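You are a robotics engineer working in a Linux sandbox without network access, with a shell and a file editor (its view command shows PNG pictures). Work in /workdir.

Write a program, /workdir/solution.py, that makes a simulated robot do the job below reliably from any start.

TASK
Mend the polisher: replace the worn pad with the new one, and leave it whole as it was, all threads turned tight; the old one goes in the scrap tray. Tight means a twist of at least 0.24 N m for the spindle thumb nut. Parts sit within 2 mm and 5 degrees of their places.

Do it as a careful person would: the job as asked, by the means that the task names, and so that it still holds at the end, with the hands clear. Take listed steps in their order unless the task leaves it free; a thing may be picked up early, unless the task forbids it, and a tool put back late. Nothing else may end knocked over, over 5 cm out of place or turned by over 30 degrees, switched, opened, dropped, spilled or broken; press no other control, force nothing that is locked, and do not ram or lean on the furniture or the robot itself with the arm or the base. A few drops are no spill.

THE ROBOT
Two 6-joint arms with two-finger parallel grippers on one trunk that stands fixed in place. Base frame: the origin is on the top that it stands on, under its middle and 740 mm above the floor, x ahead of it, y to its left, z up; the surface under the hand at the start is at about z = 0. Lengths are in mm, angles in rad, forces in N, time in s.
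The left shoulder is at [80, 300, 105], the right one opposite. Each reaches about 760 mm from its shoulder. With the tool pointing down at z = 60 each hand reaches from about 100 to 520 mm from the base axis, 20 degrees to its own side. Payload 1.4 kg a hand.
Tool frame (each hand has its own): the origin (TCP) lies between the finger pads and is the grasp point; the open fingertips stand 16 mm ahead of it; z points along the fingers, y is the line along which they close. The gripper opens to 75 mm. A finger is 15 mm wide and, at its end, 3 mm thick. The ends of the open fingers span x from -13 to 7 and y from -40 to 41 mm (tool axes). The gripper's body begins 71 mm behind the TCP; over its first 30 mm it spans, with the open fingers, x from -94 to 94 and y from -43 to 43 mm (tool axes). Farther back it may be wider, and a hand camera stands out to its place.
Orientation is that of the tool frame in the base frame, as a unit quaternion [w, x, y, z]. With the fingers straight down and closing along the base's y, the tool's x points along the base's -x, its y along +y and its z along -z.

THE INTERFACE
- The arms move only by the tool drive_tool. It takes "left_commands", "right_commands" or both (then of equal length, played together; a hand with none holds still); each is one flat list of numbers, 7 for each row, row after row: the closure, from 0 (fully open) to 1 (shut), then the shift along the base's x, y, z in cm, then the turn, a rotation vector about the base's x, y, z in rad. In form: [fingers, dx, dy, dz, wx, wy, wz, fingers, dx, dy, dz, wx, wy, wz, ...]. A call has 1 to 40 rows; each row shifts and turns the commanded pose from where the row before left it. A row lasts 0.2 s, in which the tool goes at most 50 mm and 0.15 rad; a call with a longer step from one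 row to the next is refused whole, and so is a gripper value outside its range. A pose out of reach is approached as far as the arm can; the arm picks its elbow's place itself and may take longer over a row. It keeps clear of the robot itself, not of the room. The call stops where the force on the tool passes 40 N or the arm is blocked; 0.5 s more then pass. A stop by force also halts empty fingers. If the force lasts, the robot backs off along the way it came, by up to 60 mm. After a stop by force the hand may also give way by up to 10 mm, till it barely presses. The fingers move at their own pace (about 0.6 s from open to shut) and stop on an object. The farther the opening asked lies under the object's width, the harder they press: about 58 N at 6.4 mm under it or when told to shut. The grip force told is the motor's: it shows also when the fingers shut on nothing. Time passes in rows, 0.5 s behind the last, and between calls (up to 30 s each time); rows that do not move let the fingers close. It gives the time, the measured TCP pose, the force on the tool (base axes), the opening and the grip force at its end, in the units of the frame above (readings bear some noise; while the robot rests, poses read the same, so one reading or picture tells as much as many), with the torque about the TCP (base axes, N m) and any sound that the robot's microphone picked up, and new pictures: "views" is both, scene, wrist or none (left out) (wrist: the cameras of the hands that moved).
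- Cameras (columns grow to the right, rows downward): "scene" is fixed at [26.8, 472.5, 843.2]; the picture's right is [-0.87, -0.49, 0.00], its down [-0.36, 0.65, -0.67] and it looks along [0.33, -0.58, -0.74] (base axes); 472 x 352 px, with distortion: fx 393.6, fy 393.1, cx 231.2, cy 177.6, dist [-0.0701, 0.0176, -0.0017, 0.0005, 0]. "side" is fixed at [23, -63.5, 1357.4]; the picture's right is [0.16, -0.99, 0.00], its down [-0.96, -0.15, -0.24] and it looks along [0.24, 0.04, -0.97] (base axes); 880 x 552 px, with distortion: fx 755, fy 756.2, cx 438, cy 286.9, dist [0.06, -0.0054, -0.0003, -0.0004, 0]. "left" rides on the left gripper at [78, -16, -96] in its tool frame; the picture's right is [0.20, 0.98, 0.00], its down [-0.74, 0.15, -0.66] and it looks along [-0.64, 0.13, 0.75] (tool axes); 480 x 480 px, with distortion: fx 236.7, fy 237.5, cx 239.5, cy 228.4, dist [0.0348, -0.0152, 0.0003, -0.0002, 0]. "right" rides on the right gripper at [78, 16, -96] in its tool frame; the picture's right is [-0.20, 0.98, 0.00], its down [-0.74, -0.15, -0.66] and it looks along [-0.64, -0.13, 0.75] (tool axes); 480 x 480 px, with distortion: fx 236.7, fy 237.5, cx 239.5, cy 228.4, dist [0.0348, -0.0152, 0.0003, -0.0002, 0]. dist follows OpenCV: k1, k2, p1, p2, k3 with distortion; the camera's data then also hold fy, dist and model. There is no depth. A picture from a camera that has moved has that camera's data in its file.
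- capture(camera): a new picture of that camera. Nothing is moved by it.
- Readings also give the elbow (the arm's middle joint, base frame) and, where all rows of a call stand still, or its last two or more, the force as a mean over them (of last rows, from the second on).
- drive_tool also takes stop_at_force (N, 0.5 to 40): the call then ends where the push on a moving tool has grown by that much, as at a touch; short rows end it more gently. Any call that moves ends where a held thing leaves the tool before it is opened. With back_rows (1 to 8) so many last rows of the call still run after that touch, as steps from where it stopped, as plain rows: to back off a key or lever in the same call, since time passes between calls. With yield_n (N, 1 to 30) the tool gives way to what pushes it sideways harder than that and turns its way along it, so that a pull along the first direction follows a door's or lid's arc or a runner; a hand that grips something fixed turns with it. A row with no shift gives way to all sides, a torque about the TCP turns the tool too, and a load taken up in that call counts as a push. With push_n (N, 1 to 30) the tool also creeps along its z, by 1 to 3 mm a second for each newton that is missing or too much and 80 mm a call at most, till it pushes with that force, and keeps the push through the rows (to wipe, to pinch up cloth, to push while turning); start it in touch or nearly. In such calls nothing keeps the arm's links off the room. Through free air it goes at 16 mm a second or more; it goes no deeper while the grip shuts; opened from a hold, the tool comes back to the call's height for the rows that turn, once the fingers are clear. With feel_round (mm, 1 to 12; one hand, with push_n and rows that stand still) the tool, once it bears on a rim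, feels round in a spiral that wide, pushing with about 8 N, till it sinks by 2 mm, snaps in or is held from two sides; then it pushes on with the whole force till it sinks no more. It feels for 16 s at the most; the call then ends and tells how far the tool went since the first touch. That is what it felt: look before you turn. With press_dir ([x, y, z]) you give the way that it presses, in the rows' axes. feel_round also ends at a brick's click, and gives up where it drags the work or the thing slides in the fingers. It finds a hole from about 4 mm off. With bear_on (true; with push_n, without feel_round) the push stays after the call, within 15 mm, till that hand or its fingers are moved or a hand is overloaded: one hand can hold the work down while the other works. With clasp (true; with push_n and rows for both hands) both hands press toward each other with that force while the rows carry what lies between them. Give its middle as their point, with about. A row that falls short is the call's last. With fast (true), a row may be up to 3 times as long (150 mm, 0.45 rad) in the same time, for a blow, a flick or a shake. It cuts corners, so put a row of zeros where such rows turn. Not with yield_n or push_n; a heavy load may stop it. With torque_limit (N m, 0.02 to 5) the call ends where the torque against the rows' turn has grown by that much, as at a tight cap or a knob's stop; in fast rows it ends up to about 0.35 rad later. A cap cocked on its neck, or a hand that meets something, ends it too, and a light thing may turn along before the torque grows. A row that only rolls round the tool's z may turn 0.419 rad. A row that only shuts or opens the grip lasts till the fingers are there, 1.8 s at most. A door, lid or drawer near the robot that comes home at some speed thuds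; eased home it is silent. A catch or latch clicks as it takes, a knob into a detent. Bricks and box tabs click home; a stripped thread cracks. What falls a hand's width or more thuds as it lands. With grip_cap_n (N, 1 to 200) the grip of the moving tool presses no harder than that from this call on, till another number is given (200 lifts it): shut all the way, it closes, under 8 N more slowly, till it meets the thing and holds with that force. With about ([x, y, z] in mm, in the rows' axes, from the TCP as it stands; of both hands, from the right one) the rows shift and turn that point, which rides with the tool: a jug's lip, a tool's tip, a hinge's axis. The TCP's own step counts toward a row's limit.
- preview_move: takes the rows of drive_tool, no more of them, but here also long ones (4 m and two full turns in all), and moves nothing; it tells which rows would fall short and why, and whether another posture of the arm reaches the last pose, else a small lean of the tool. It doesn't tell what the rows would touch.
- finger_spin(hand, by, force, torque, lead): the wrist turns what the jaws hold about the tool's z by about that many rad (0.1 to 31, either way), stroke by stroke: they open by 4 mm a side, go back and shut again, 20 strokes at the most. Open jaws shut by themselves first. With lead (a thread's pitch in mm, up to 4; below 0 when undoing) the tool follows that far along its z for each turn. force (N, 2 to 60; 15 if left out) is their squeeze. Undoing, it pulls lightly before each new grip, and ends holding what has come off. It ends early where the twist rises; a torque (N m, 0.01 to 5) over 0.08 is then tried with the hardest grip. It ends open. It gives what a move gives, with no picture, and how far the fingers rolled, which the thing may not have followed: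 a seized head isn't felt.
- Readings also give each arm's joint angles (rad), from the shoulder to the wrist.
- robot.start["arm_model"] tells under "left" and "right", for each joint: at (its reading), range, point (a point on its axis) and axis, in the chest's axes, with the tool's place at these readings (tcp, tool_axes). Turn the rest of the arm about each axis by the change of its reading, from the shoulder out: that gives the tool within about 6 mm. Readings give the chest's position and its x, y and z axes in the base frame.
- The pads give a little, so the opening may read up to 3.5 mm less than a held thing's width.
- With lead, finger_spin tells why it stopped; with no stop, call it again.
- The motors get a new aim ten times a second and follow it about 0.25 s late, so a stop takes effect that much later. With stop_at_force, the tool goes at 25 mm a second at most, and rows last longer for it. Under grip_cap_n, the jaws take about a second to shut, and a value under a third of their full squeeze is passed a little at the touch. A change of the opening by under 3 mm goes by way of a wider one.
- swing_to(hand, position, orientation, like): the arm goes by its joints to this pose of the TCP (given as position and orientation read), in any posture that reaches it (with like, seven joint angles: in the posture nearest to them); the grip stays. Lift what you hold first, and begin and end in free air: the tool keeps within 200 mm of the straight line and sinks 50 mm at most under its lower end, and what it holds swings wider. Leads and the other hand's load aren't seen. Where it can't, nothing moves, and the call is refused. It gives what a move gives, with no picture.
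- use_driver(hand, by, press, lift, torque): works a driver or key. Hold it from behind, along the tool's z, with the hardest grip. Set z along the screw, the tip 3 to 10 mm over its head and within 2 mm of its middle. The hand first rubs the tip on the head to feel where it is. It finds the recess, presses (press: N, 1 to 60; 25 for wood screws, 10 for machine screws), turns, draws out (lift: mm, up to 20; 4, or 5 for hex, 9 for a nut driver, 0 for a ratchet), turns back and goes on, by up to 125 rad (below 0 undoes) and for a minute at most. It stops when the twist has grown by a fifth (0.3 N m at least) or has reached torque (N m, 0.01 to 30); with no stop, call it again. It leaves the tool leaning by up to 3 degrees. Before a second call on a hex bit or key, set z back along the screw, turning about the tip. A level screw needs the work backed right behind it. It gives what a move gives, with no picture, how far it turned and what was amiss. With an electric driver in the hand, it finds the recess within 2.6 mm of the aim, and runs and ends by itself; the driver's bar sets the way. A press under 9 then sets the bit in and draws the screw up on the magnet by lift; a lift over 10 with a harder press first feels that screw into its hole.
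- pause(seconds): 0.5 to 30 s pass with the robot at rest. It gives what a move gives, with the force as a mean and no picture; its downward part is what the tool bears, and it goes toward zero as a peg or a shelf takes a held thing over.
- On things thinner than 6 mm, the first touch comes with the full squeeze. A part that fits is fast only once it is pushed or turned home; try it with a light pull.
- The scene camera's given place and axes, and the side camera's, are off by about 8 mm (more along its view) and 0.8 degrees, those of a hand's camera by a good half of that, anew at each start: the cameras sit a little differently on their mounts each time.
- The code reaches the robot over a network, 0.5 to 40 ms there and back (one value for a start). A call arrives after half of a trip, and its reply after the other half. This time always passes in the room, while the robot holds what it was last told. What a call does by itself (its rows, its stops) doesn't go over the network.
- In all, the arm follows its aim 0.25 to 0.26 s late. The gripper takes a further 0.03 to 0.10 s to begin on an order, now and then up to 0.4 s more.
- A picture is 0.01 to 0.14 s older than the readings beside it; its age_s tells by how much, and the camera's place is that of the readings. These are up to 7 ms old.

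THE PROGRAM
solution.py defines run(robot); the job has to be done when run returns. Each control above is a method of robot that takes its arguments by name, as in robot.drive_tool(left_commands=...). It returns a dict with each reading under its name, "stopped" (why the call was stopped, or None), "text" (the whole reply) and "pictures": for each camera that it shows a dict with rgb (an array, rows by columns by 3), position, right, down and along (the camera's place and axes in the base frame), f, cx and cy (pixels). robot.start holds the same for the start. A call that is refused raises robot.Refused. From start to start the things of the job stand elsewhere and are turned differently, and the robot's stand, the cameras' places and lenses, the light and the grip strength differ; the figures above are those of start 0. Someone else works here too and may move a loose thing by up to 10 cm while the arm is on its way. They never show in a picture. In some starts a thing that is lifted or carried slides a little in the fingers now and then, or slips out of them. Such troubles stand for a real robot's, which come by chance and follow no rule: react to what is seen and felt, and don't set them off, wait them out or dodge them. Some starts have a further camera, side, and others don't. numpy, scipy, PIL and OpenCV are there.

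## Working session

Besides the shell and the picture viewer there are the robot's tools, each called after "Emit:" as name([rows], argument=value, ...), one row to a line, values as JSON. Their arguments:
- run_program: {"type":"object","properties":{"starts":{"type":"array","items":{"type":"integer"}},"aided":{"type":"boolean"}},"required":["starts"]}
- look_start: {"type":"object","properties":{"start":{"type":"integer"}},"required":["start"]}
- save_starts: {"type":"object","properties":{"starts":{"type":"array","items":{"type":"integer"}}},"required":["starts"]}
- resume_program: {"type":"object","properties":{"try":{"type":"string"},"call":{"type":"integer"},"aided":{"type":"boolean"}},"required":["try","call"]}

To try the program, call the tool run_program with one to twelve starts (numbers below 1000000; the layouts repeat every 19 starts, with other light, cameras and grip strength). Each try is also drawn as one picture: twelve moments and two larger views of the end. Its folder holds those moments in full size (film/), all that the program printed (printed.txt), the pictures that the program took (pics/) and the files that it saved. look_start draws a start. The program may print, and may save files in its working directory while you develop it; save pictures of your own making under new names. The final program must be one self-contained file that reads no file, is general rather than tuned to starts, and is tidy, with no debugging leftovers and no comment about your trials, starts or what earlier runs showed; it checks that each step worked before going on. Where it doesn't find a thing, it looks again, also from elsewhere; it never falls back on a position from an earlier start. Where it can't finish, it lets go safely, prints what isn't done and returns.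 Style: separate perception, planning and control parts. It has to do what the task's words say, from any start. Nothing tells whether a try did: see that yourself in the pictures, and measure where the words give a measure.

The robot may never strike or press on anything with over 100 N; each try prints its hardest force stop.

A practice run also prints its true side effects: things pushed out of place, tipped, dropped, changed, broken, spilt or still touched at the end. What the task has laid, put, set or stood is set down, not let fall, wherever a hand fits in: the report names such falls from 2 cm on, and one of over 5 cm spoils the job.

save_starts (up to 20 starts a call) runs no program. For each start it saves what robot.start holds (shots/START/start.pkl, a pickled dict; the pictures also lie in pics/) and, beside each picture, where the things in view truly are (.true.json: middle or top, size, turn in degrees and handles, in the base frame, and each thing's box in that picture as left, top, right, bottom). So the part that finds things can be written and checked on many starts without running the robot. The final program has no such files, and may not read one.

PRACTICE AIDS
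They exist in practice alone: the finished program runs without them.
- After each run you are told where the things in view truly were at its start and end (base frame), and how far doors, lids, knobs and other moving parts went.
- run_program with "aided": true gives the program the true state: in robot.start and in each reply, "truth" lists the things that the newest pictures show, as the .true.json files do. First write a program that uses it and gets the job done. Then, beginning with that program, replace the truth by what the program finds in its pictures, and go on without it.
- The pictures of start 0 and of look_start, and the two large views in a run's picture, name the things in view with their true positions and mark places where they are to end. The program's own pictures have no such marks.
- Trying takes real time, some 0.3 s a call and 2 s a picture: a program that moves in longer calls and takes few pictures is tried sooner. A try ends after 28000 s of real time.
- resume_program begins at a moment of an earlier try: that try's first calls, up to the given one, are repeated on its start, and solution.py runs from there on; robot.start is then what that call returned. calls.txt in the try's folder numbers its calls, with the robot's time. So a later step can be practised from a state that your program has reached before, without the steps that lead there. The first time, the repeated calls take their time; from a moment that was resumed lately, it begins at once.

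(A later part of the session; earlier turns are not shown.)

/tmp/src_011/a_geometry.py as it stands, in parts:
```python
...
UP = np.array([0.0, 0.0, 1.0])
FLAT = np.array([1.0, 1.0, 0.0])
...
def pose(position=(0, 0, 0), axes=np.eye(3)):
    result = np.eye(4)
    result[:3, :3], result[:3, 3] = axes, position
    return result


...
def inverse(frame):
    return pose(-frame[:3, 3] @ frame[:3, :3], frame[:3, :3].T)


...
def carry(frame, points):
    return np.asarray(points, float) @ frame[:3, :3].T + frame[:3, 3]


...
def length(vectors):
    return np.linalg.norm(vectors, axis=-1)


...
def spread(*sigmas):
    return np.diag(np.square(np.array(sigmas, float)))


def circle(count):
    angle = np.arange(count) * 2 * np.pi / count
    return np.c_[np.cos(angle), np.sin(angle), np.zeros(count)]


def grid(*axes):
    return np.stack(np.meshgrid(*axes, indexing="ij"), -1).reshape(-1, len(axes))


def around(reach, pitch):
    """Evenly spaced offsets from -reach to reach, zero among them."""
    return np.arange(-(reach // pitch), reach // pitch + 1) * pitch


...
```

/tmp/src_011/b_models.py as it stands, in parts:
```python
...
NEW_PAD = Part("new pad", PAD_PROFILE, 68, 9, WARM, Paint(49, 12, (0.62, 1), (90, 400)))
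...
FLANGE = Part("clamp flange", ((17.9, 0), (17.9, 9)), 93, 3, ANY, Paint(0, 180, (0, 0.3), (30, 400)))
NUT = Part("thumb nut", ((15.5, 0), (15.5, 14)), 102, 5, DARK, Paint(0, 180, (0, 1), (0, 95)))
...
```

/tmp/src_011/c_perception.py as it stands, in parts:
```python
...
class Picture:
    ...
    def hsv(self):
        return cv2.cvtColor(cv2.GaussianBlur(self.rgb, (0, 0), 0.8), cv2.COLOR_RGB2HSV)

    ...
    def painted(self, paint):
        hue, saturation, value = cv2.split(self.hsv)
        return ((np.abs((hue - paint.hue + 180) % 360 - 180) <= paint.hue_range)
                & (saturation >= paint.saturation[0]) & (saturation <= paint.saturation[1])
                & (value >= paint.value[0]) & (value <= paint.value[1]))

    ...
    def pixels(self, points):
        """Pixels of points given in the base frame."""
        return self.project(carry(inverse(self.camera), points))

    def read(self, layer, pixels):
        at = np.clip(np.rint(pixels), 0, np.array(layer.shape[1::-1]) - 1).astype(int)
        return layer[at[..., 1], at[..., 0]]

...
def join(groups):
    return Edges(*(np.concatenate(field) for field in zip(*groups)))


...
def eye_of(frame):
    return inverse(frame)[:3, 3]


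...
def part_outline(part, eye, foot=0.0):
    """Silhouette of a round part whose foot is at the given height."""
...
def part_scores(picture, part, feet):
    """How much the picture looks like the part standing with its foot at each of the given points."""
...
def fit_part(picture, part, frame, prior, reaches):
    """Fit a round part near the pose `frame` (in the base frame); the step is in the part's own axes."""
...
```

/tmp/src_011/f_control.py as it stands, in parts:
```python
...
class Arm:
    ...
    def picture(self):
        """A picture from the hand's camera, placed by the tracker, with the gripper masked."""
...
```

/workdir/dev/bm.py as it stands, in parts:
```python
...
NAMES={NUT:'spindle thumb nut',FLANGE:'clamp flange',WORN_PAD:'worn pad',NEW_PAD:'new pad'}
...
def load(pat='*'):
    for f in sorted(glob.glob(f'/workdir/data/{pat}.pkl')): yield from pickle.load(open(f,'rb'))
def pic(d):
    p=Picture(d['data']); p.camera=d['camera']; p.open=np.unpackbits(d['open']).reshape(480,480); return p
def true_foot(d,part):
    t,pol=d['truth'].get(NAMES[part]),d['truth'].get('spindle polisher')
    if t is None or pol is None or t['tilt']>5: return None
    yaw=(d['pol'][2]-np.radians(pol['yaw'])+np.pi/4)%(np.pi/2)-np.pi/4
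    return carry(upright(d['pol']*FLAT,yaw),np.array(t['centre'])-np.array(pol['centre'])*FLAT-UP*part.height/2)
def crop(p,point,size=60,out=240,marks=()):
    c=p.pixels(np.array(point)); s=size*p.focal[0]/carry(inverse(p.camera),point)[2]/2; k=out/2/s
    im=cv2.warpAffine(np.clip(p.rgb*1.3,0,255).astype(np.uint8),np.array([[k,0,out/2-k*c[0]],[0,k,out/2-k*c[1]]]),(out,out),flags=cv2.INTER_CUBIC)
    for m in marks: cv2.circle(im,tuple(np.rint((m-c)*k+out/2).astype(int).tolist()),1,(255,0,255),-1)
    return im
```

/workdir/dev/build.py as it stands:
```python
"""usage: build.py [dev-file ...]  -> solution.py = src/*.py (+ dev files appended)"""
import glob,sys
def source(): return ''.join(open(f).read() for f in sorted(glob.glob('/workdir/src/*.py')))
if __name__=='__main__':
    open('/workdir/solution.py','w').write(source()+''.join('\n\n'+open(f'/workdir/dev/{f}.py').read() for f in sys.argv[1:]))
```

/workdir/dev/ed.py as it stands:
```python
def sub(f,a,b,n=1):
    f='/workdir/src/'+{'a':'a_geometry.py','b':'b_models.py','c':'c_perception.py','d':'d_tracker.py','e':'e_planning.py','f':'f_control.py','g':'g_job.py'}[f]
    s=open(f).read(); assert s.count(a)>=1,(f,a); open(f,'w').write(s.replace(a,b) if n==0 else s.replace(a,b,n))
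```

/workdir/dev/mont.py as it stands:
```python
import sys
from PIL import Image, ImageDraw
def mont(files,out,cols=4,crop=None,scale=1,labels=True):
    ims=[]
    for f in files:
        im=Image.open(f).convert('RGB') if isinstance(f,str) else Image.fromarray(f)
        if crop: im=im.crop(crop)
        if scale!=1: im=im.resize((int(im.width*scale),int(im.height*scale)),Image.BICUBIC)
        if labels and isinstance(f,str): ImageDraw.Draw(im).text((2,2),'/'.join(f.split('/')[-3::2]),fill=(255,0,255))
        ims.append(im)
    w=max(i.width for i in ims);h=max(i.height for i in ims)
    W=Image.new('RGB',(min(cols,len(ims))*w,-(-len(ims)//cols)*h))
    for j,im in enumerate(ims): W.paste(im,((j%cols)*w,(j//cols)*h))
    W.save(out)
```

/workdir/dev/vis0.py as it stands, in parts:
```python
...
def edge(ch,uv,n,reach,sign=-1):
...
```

View /tmp/m.png

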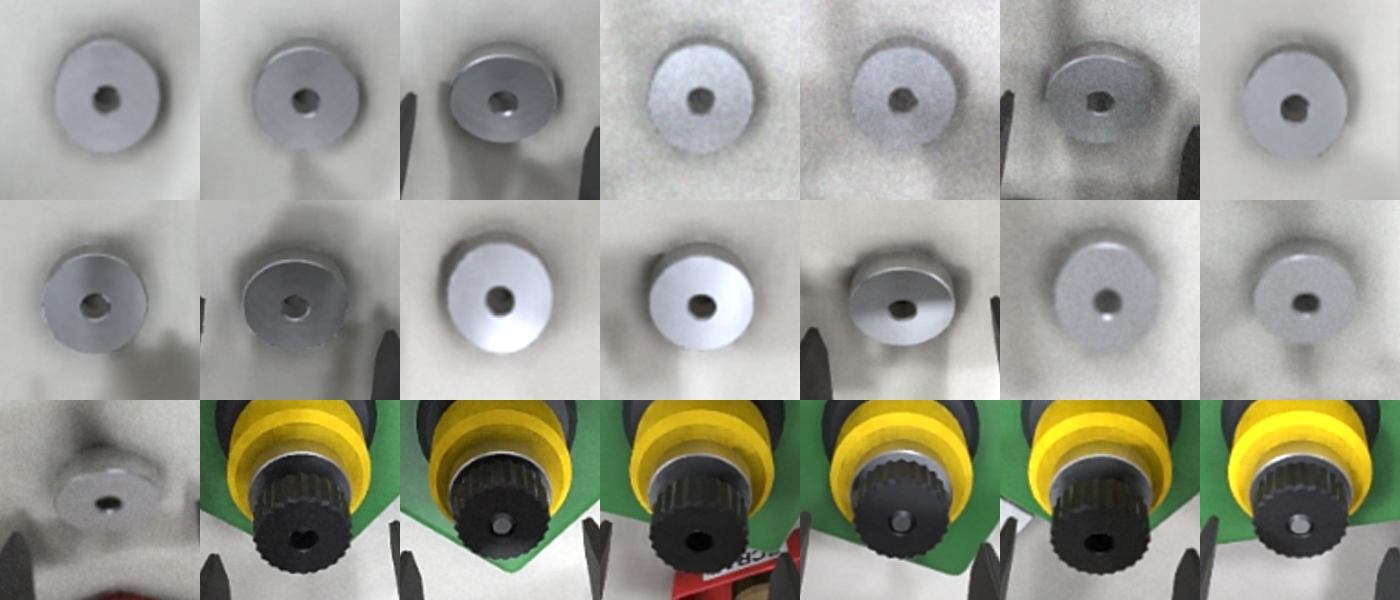

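```bash
cd /workdir; python - <<'E'
import sys; sys.path.insert(0,'dev')
from ed import sub
sub('c','''    face = picture.pixels(feet[:, None] + out[::2] * 0.65 * part.radius + UP * part.height)
    return edge.mean(1) * picture.read(picture.painted(part.paint), face).mean(1)
''','''    face = picture.pixels(feet[:, None] + out[::2] * 0.6 * part.radius + UP * part.height)
    shape = edge.mean(1)
    if part is FLANGE:
        bore = picture.pixels(feet[:, None] + out[::4] * 2 + UP * part.height)
        inside, outside = (picture.read(picture.hsv[..., 2], pixels) + 10 for pixels in (bore, face))
        darker = np.clip(np.log(outside.min(1) / inside.mean(1)) / 0.25, 0, 1)
        shape = np.where(feet[:, 2] < NEW_PAD.seat, darker * (0.4 + 0.6 * shape), shape)
    return shape * picture.read(picture.painted(part.paint), face).mean(1)
''')
E
cat > dev/b1.py <<'E'
import sys; sys.path.insert(0,'/workdir/dev')
from bm import *
parts=[p for p in NAMES if p.name.split()[0] in sys.argv[1].split(',')]
for d in load(sys.argv[2] if len(sys.argv)>2 else '*'):
    p=pic(d)
    for part in parts:
        f=true_foot(d,part)
        feet=grid(np.arange(30,d['shelf']+30,2.5),np.arange(-400,400,2.5),[0]); 
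        if f is not None and f[2]<20: feet[length((feet-f)*FLAT)<30,2]=f[2].clip(0)
        feet=feet[p.read(p.open,p.pixels(feet+UP*part.height))>0]
        sc=part_scores(p,part,feet)
        near=length((feet-f)*FLAT)<8 if f is not None and f[2]<20 else np.zeros(len(feet),bool)
        far=length((feet-f)*FLAT)>30 if f is not None and f[2]<20 else ~near
        o=''
        def fit(m):
            k=np.flatnonzero(m)[sc[m].argmax()]; fr,sh=fit_part(p,part,pose(feet[k]),spread(5,5,1.5,.015,.015,.001),(5,3,2,2)); return sc[k],sh,fr[:3,3]
        aimed=near.any() and length((f-d['pose'][:3,3])*FLAT)<40 and d['load'] is None
        if aimed: s,sh,x=fit(near); o+=f' TRUE {s:.2f} sh {sh:.2f} err {x-f} h{d["pose"][2,3]:.0f}'
        s,sh,x=fit(far)
        if s>0.33: o+=f' false {s:.2f} sh {sh:.2f} at {x[:2].round()} '+','.join(q.name for q in NAMES if true_foot(d,q) is not None and length((true_foot(d,q)-x)*FLAT)<20)
        if o: print(d['run'][4:],d['i'],part.name[:5],o)
E
python dev/b1.py clamp > /tmp/o1 & python dev/b1.py thumb > /tmp/o2; wait; cat /tmp/o1 | cut -c1-140 | awk '{k=$1 $3; if(c[k]++<22) print}'; echo; grep -c . /tmp/o2; cat /tmp/o2 | cut -c1-140 | grep TRUE | head -20;  grep -o 'false.*' /tmp/o2 | sort -r | head -14
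```

```text
start0 13 clamp  false 0.42 sh 0.16 at [295. -45.] 
start0 16 clamp  false 0.44 sh 0.16 at [297. -52.] 
start0 18 clamp  false 0.58 sh 0.24 at [307.  68.] 
start0 82 clamp  false 0.51 sh 0.44 at [305. 140.] 
start0 87 clamp  false 0.92 sh 0.54 at [ 212. -107.] thumb nut
start0 91 clamp  false 0.98 sh 0.47 at [ 209. -109.] thumb nut
start0 103 clamp  TRUE 0.79 sh 0.89 err [-1.6  2.1 -0.4] h140
start0 106 clamp  false 0.86 sh 0.38 at [ 211. -112.] thumb nut
start0 127 clamp  false 0.36 sh 0.06 at [ 317. -164.] 
start0 134 clamp  false 0.37 sh 0.07 at [289. -62.] 
start0 138 clamp  false 0.42 sh 0.15 at [ 71. 268.] 
start0 142 clamp  false 0.44 sh 0.15 at [ 71. 268.] 
start0 146 clamp  false 0.40 sh 0.13 at [ 71. 268.] 
start0 155 clamp  false 0.46 sh 0.14 at [ 72. 267.] 
start0 160 clamp  TRUE 0.72 sh 0.41 err [-2.2  4.5  1.1] h88
start0 162 clamp  TRUE 0.81 sh 0.81 err [-2.1  0.7  0.2] h34
start0 170 clamp  false 0.99 sh 0.49 at [ 215. -111.] thumb nut
start0 174 clamp  false 0.98 sh 0.50 at [ 215. -111.] thumb nut
start0 178 clamp  false 0.98 sh 0.47 at [ 215. -110.] thumb nut
start0 182 clamp  false 0.98 sh 0.50 at [ 215. -111.] thumb nut
start0 188 clamp  false 0.95 sh 0.56 at [ 214. -111.] thumb nut
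start0 193 clamp  false 0.96 sh 0.50 at [ 215. -109.] thumb nut
start1 13 clamp  false 0.35 sh 0.31 at [231. -36.] 
start1 22 clamp  false 0.46 sh 0.27 at [ 45. 275.] 
start1 81 clamp  false 0.54 sh 0.30 at [212. -48.] 
start1 87 clamp  false 0.92 sh 0.50 at [181. 147.] thumb nut
start1 90 clamp  false 0.35 sh 0.45 at [ 266. -141.] 
start1 98 clamp  false 0.73 sh 0.75 at [183. 145.] thumb nut
start1 103 clamp  TRUE 0.78 sh 0.89 err [-0.7  0.5 -1.2] h143
start1 105 clamp  TRUE 0.80 sh 0.88 err [-0.9  1.  -0.7] h176 false 0.98 sh 0.49 at [183. 144.] thumb nut
start1 124 clamp  false 0.39 sh 0.38 at [189. 142.] thumb nut
start1 126 clamp  false 0.35 sh 0.15 at [ 191. -165.] 
start1 133 clamp  false 0.48 sh 0.28 at [ 47. 278.] 
start1 137 clamp  false 0.49 sh 0.29 at [ 41. 275.] 
start1 141 clamp  false 0.33 sh 0.38 at [ 46. 271.] 
start1 145 clamp  false 0.38 sh 0.25 at [188.  43.] 
start1 153 clamp  false 0.98 sh 0.65 at [182. 152.] thumb nut
start1 158 clamp  TRUE 0.74 sh 0.76 err [-1.3  1.4 -0.6] h86 false 0.41 sh 0.36 at [139.  92.] 
start1 161 clamp  TRUE 0.82 sh 0.89 err [-0.9  0.9 -1.1] h177 false 0.99 sh 0.46 at [183. 145.] thumb nut
start1 164 clamp  TRUE 0.68 sh 0.71 err [-1.9  1.5 -0.1] h83 false 0.33 sh 0.18 at [ 58. 273.] 
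start1 166 clamp  TRUE 0.62 sh 0.72 err [-2.2  0.7  0.8] h35
start1 169 clamp  TRUE 0.79 sh 0.82 err [-1.4  1.3 -0.4] h176 false 0.99 sh 0.51 at [184. 145.] thumb nut
start1 172 clamp  TRUE 0.71 sh 0.74 err [-2.2  1.8  0.1] h84 false 0.40 sh 0.18 at [ 59. 275.] 
start1 174 clamp  TRUE 0.70 sh 0.62 err [-2.7  1.   1.4] h36
start10 22 clamp  false 0.45 sh 0.32 at [ 52. 269.] 
start10 79 clamp  false 0.43 sh 0.33 at [274.  35.] 
start10 85 clamp  false 0.96 sh 0.51 at [374. 244.] thumb nut
start10 88 clamp  false 0.99 sh 0.55 at [376. 241.] thumb nut
start10 95 clamp  false 0.44 sh 0.20 at [259. -80.] 
start10 100 clamp  TRUE 0.78 sh 0.47 err [ 1.2 -4.4 -0.3] h141 false 0.56 sh 0.60 at [424. 104.] 
start10 103 clamp  false 0.97 sh 0.54 at [377. 241.] thumb nut
start10 128 clamp  false 0.97 sh 0.51 at [377. 240.] thumb nut
start10 132 clamp  false 0.96 sh 0.50 at [377. 244.] thumb nut
start10 137 clamp  false 0.96 sh 0.53 at [378. 240.] thumb nut
start10 141 clamp  TRUE 0.76 sh 0.76 err [-1.3 -1.2  1.1] h82 false 0.44 sh 0.28 at [418. 104.] 
start10 143 clamp  TRUE 0.48 sh 0.64 err [-0.9 -1.7 -0.1] h37
start10 151 clamp  false 0.98 sh 0.53 at [377. 240.] thumb nut
start10 154 clamp  false 0.97 sh 0.47 at [377. 240.] thumb nut
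start10 159 clamp  false 0.98 sh 0.46 at [377. 241.] thumb nut
start10 163 clamp  false 0.96 sh 0.51 at [373. 241.] thumb nut
start10 165 clamp  false 0.75 sh 0.51 at [377. 242.] thumb nut
start10 187 clamp  false 0.40 sh 0.19 at [ 51. 263.] 
start10 254 clamp  false 0.38 sh 0.19 at [ 94. 299.] 
start11 16 clamp  false 0.42 sh 0.17 at [ 82. 276.] 
start11 18 clamp  false 0.41 sh 0.18 at [ 83. 274.] 
start11 22 clamp  false 0.36 sh 0.28 at [151.  27.] 
start11 120 clamp  false 0.38 sh 0.19 at [ 78. 271.] 
start11 128 clamp  false 0.35 sh 0.06 at [243. -99.] 
start11 133 clamp  TRUE 0.88 sh 0.90 err [ 0.6 -1.4 -0.6] h142 false 0.35 sh 0.11 at [241. -97.] 
start11 155 clamp  false 0.45 sh 0.38 at [235. 180.] 
start11 157 clamp  false 0.52 sh 0.38 at [236. 224.] 
start11 163 clamp  false 0.34 sh 0.11 at [ 74. 270.] 
start11 171 clamp  false 0.36 sh 0.09 at [ 77. 269.] 
start11 175 clamp  false 0.37 sh 0.14 at [ 77. 269.] 
start11 183 clamp  false 0.39 sh 0.17 at [ 78. 268.] 
start11 187 clamp  TRUE 0.81 sh 0.94 err [-0.5  0.1 -0.7] h85 false 0.38 sh 0.17 at [ 160. -111.] 
start11 189 clamp  TRUE 0.77 sh 0.85 err [-0.9  0.7  0.1] h33 false 0.58 sh 0.31 at [ 156. -116.] 
start11 198 clamp  false 0.40 sh 0.23 at [258. 212.] 
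start11 202 clamp  false 0.34 sh 0.14 at [ 75. 270.] 
start11 208 clamp  false 0.38 sh 0.14 at [ 77. 269.] 
start11 222 clamp  false 0.36 sh 0.30 at [ 106. -315.] 
start11 241 clamp  false 0.39 sh 0.34 at [276. 146.] 
start4 21 clamp  false 0.35 sh 0.23 at [ 270. -235.] 
start4 132 clamp  false 0.36 sh 0.24 at [ 262. -163.] 
start4 138 clamp  false 0.98 sh 0.39 at [ 197. -104.] thumb nut
start4 154 clamp  TRUE 0.73 sh 0.56 err [-3.7 -0.4  0.2] h140 false 0.33 sh 0.23 at [ 50. 272.] 
start4 156 clamp  TRUE 0.81 sh 0.54 err [-0.5  1.9 -0.1] h181
start4 158 clamp  TRUE 0.79 sh 0.41 err [-3.3  2.3  0. ] h176
start4 160 clamp  TRUE 0.78 sh 0.85 err [-2.8 -0.6 -0.9] h176 false 0.95 sh 0.40 at [ 199. -105.] thumb nut
start4 166 clamp  false 0.97 sh 0.44 at [ 196. -106.] thumb nut
start4 207 clamp  TRUE 0.68 sh 0.47 err [-3.2  0.1  0.2] h88 false 0.66 sh 0.55 at [ 197. -108.] thumb nut
start4 210 clamp  TRUE 0.74 sh 0.71 err [-2.7  0.   0.1] h179 false 0.37 sh 0.35 at [ 56. 271.] 
start4 212 clamp  TRUE 0.75 sh 0.69 err [-4.6 -1.5  0.1] h176
start4 214 clamp  TRUE 0.75 sh 0.46 err [0.2 0.1 0.2] h177 false 0.96 sh 0.45 at [ 198. -106.] thumb nut
start4 217 clamp  TRUE 0.67 sh 0.51 err [-3.1 -0.3  0.4] h85 false 0.70 sh 0.37 at [ 196. -106.] thumb nut
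start4 220 clamp  TRUE 0.73 sh 0.39 err [-0.9  2.6  0.1] h179
start4 222 clamp  TRUE 0.73 sh 0.57 err [-4.3 -1.4  0.1] h176
start4 224 clamp  TRUE 0.81 sh 0.84 err [-3.  -0.4 -1. ] h177 false 0.95 sh 0.42 at [ 197. -105.] thumb nut
start4 227 clamp  TRUE 0.68 sh 0.50 err [-4.1 -0.9  0.7] h84 false 0.70 sh 0.54 at [ 197. -108.] thumb nut
start4 230 clamp  TRUE 0.75 sh 0.45 err [-1.2  2.5  0.1] h180
start4 232 clamp  TRUE 0.76 sh 0.44 err [-4.6  1.8  0.2] h177
start4 234 clamp  TRUE 0.77 sh 0.47 err [0.2 0.3 0. ] h176 false 0.95 sh 0.40 at [ 197. -106.] thumb nut
start4 237 clamp  TRUE 0.70 sh 0.47 err [-4.1 -0.5  0.3] h85 false 0.68 sh 0.53 at [ 196. -108.] thumb nut
start4 240 clamp  TRUE 0.76 sh 0.45 err [-0.9  2.2  0.2] h180 false 0.33 sh 0.26 at [ 55. 269.] 

212
start0 87 thumb  TRUE 0.97 sh 0.98 err [ 2.  -1.  -0.6] h143 false 0.55 sh 0.23 at [249.  77.] 
start0 193 thumb  TRUE 0.94 sh 0.92 err [ 2.2 -0.9 -1. ] h86 false 0.41 sh 0.36 at [ 483. -327.] 
start0 195 thumb  TRUE 0.95 sh 0.89 err [ 2.3 -0.6 -1.5] h40 false 0.49 sh 0.24 at [307. 100.] 
start1 87 thumb  TRUE 0.97 sh 0.97 err [-0.3  1.2 -0.6] h140 false 0.38 sh 0.27 at [183.  -2.] 
start10 85 thumb  TRUE 0.96 sh 1.00 err [-0.2  1.1 -0.1] h141 false 0.48 sh 0.20 at [285.  98.] 
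start10 163 thumb  TRUE 0.96 sh 0.92 err [ 0.   0.2 -1.5] h89 false 0.63 sh 0.26 at [459.  93.] 
start10 165 thumb  TRUE 0.95 sh 0.82 err [ 0.5 -0.1 -2. ] h39 false 0.59 sh 0.24 at [473.  87.] 
start4 138 thumb  TRUE 0.98 sh 0.92 err [-0.5  0.5 -1.7] h142 false 0.62 sh 0.29 at [ 270. -154.] 
start4 166 thumb  TRUE 0.96 sh 0.89 err [-0.7  0.3 -1.5] h176 false 0.57 sh 0.48 at [385. -77.] 
start4 324 thumb  TRUE 0.96 sh 0.92 err [-0.7  1.8 -2.2] h88 false 0.72 sh 0.23 at [356. 144.] 
start4 326 thumb  TRUE 0.95 sh 0.76 err [-0.5  2.3 -2.3] h40 false 0.77 sh 0.42 at [346. 171.] 
false 0.80 sh 0.35 at [512.  71.] 
false 0.80 sh 0.33 at [511.  71.] 
false 0.79 sh 0.55 at [356. 308.] 
false 0.79 sh 0.50 at [467.  96.] 
false 0.78 sh 0.42 at [354. 158.] 
false 0.78 sh 0.41 at [513.  72.] 
false 0.78 sh 0.38 at [513.  72.] 
false 0.77 sh 0.42 at [355. 161.] 
false 0.77 sh 0.42 at [346. 171.] 
false 0.76 sh 0.41 at [512.  71.] 
false 0.76 sh 0.41 at [512.  71.] 
false 0.76 sh 0.30 at [505.  95.] 
false 0.76 sh 0.30 at [363. 178.] 
false 0.76 sh 0.15 at [354. 149.] 
```

```bash
cd /workdir; cat > /tmp/a.py <<'E'
import sys; sys.path.insert(0,'/workdir/dev')
from bm import *
R={NUT:[],FLANGE:[]}; ims=[]
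for d in load():
    p=pic(d)
    for part in R:
        f=true_foot(d,part)
        if f is None or f[2]>20 or not p.read(p.open,p.pixels(f+circle(8)*25)).all(): continue
        face=p.read(p.hsv[...,2],p.pixels(f+circle(10)*0.6*part.radius+UP*part.height)); out=p.read(p.hsv[...,2],p.pixels(f+circle(10)*(part.radius+14)+UP*part.height/2))
        R[part].append((np.median(face)/np.median(out),np.median(face),face.min()/face.max()))
        if part is FLANGE and (d['run'][4:],d['i']) in (('start4',154),('start4',158),('start4',212),('start4',227),('start4',240),('start0',160),('start10',100),('start10',143),('start1',174),('start1',166)):
            feet=f+grid(around(7,2.5),around(7,2.5),[0]); sc=part_scores(p,part,feet)
            fr,sh=fit_part(p,part,pose(feet[sc.argmax()]),spread(5,5,1.5,.015,.015,.001),(5,3,2,2))
            ims.append(crop(p,f+UP*5,60,280,p.pixels(carry(fr,np.vstack([circle(24)*17.9+UP*9,circle(12)*5+UP*9,part_outline(part,eye_of(inverse(p.camera)@fr)).points])))))
np.set_printoptions(precision=2)
for k,v in R.items(): print(k.name,len(v),np.percentile(v,[0,2,10,50,90,98,100],axis=0).T)
mont(ims,'/tmp/m.png',cols=5)
E
python /tmp/a.py
```

```text
thumb nut 41 [[ 0.22  0.25  0.3   0.31  0.35  0.48  0.8 ]
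 [29.82 30.49 34.3  51.56 55.04 63.86 94.29]
 [ 0.16  0.55  0.71  0.88  0.96  0.97  0.97]]
clamp flange 95 [[  0.64   0.69   0.78   0.87   1.01   1.04   1.2 ]
 [ 74.34  91.05 107.5  131.11 153.24 157.8  181.33]
 [  0.42   0.7    0.8    0.93   0.96   0.97   0.98]]
```

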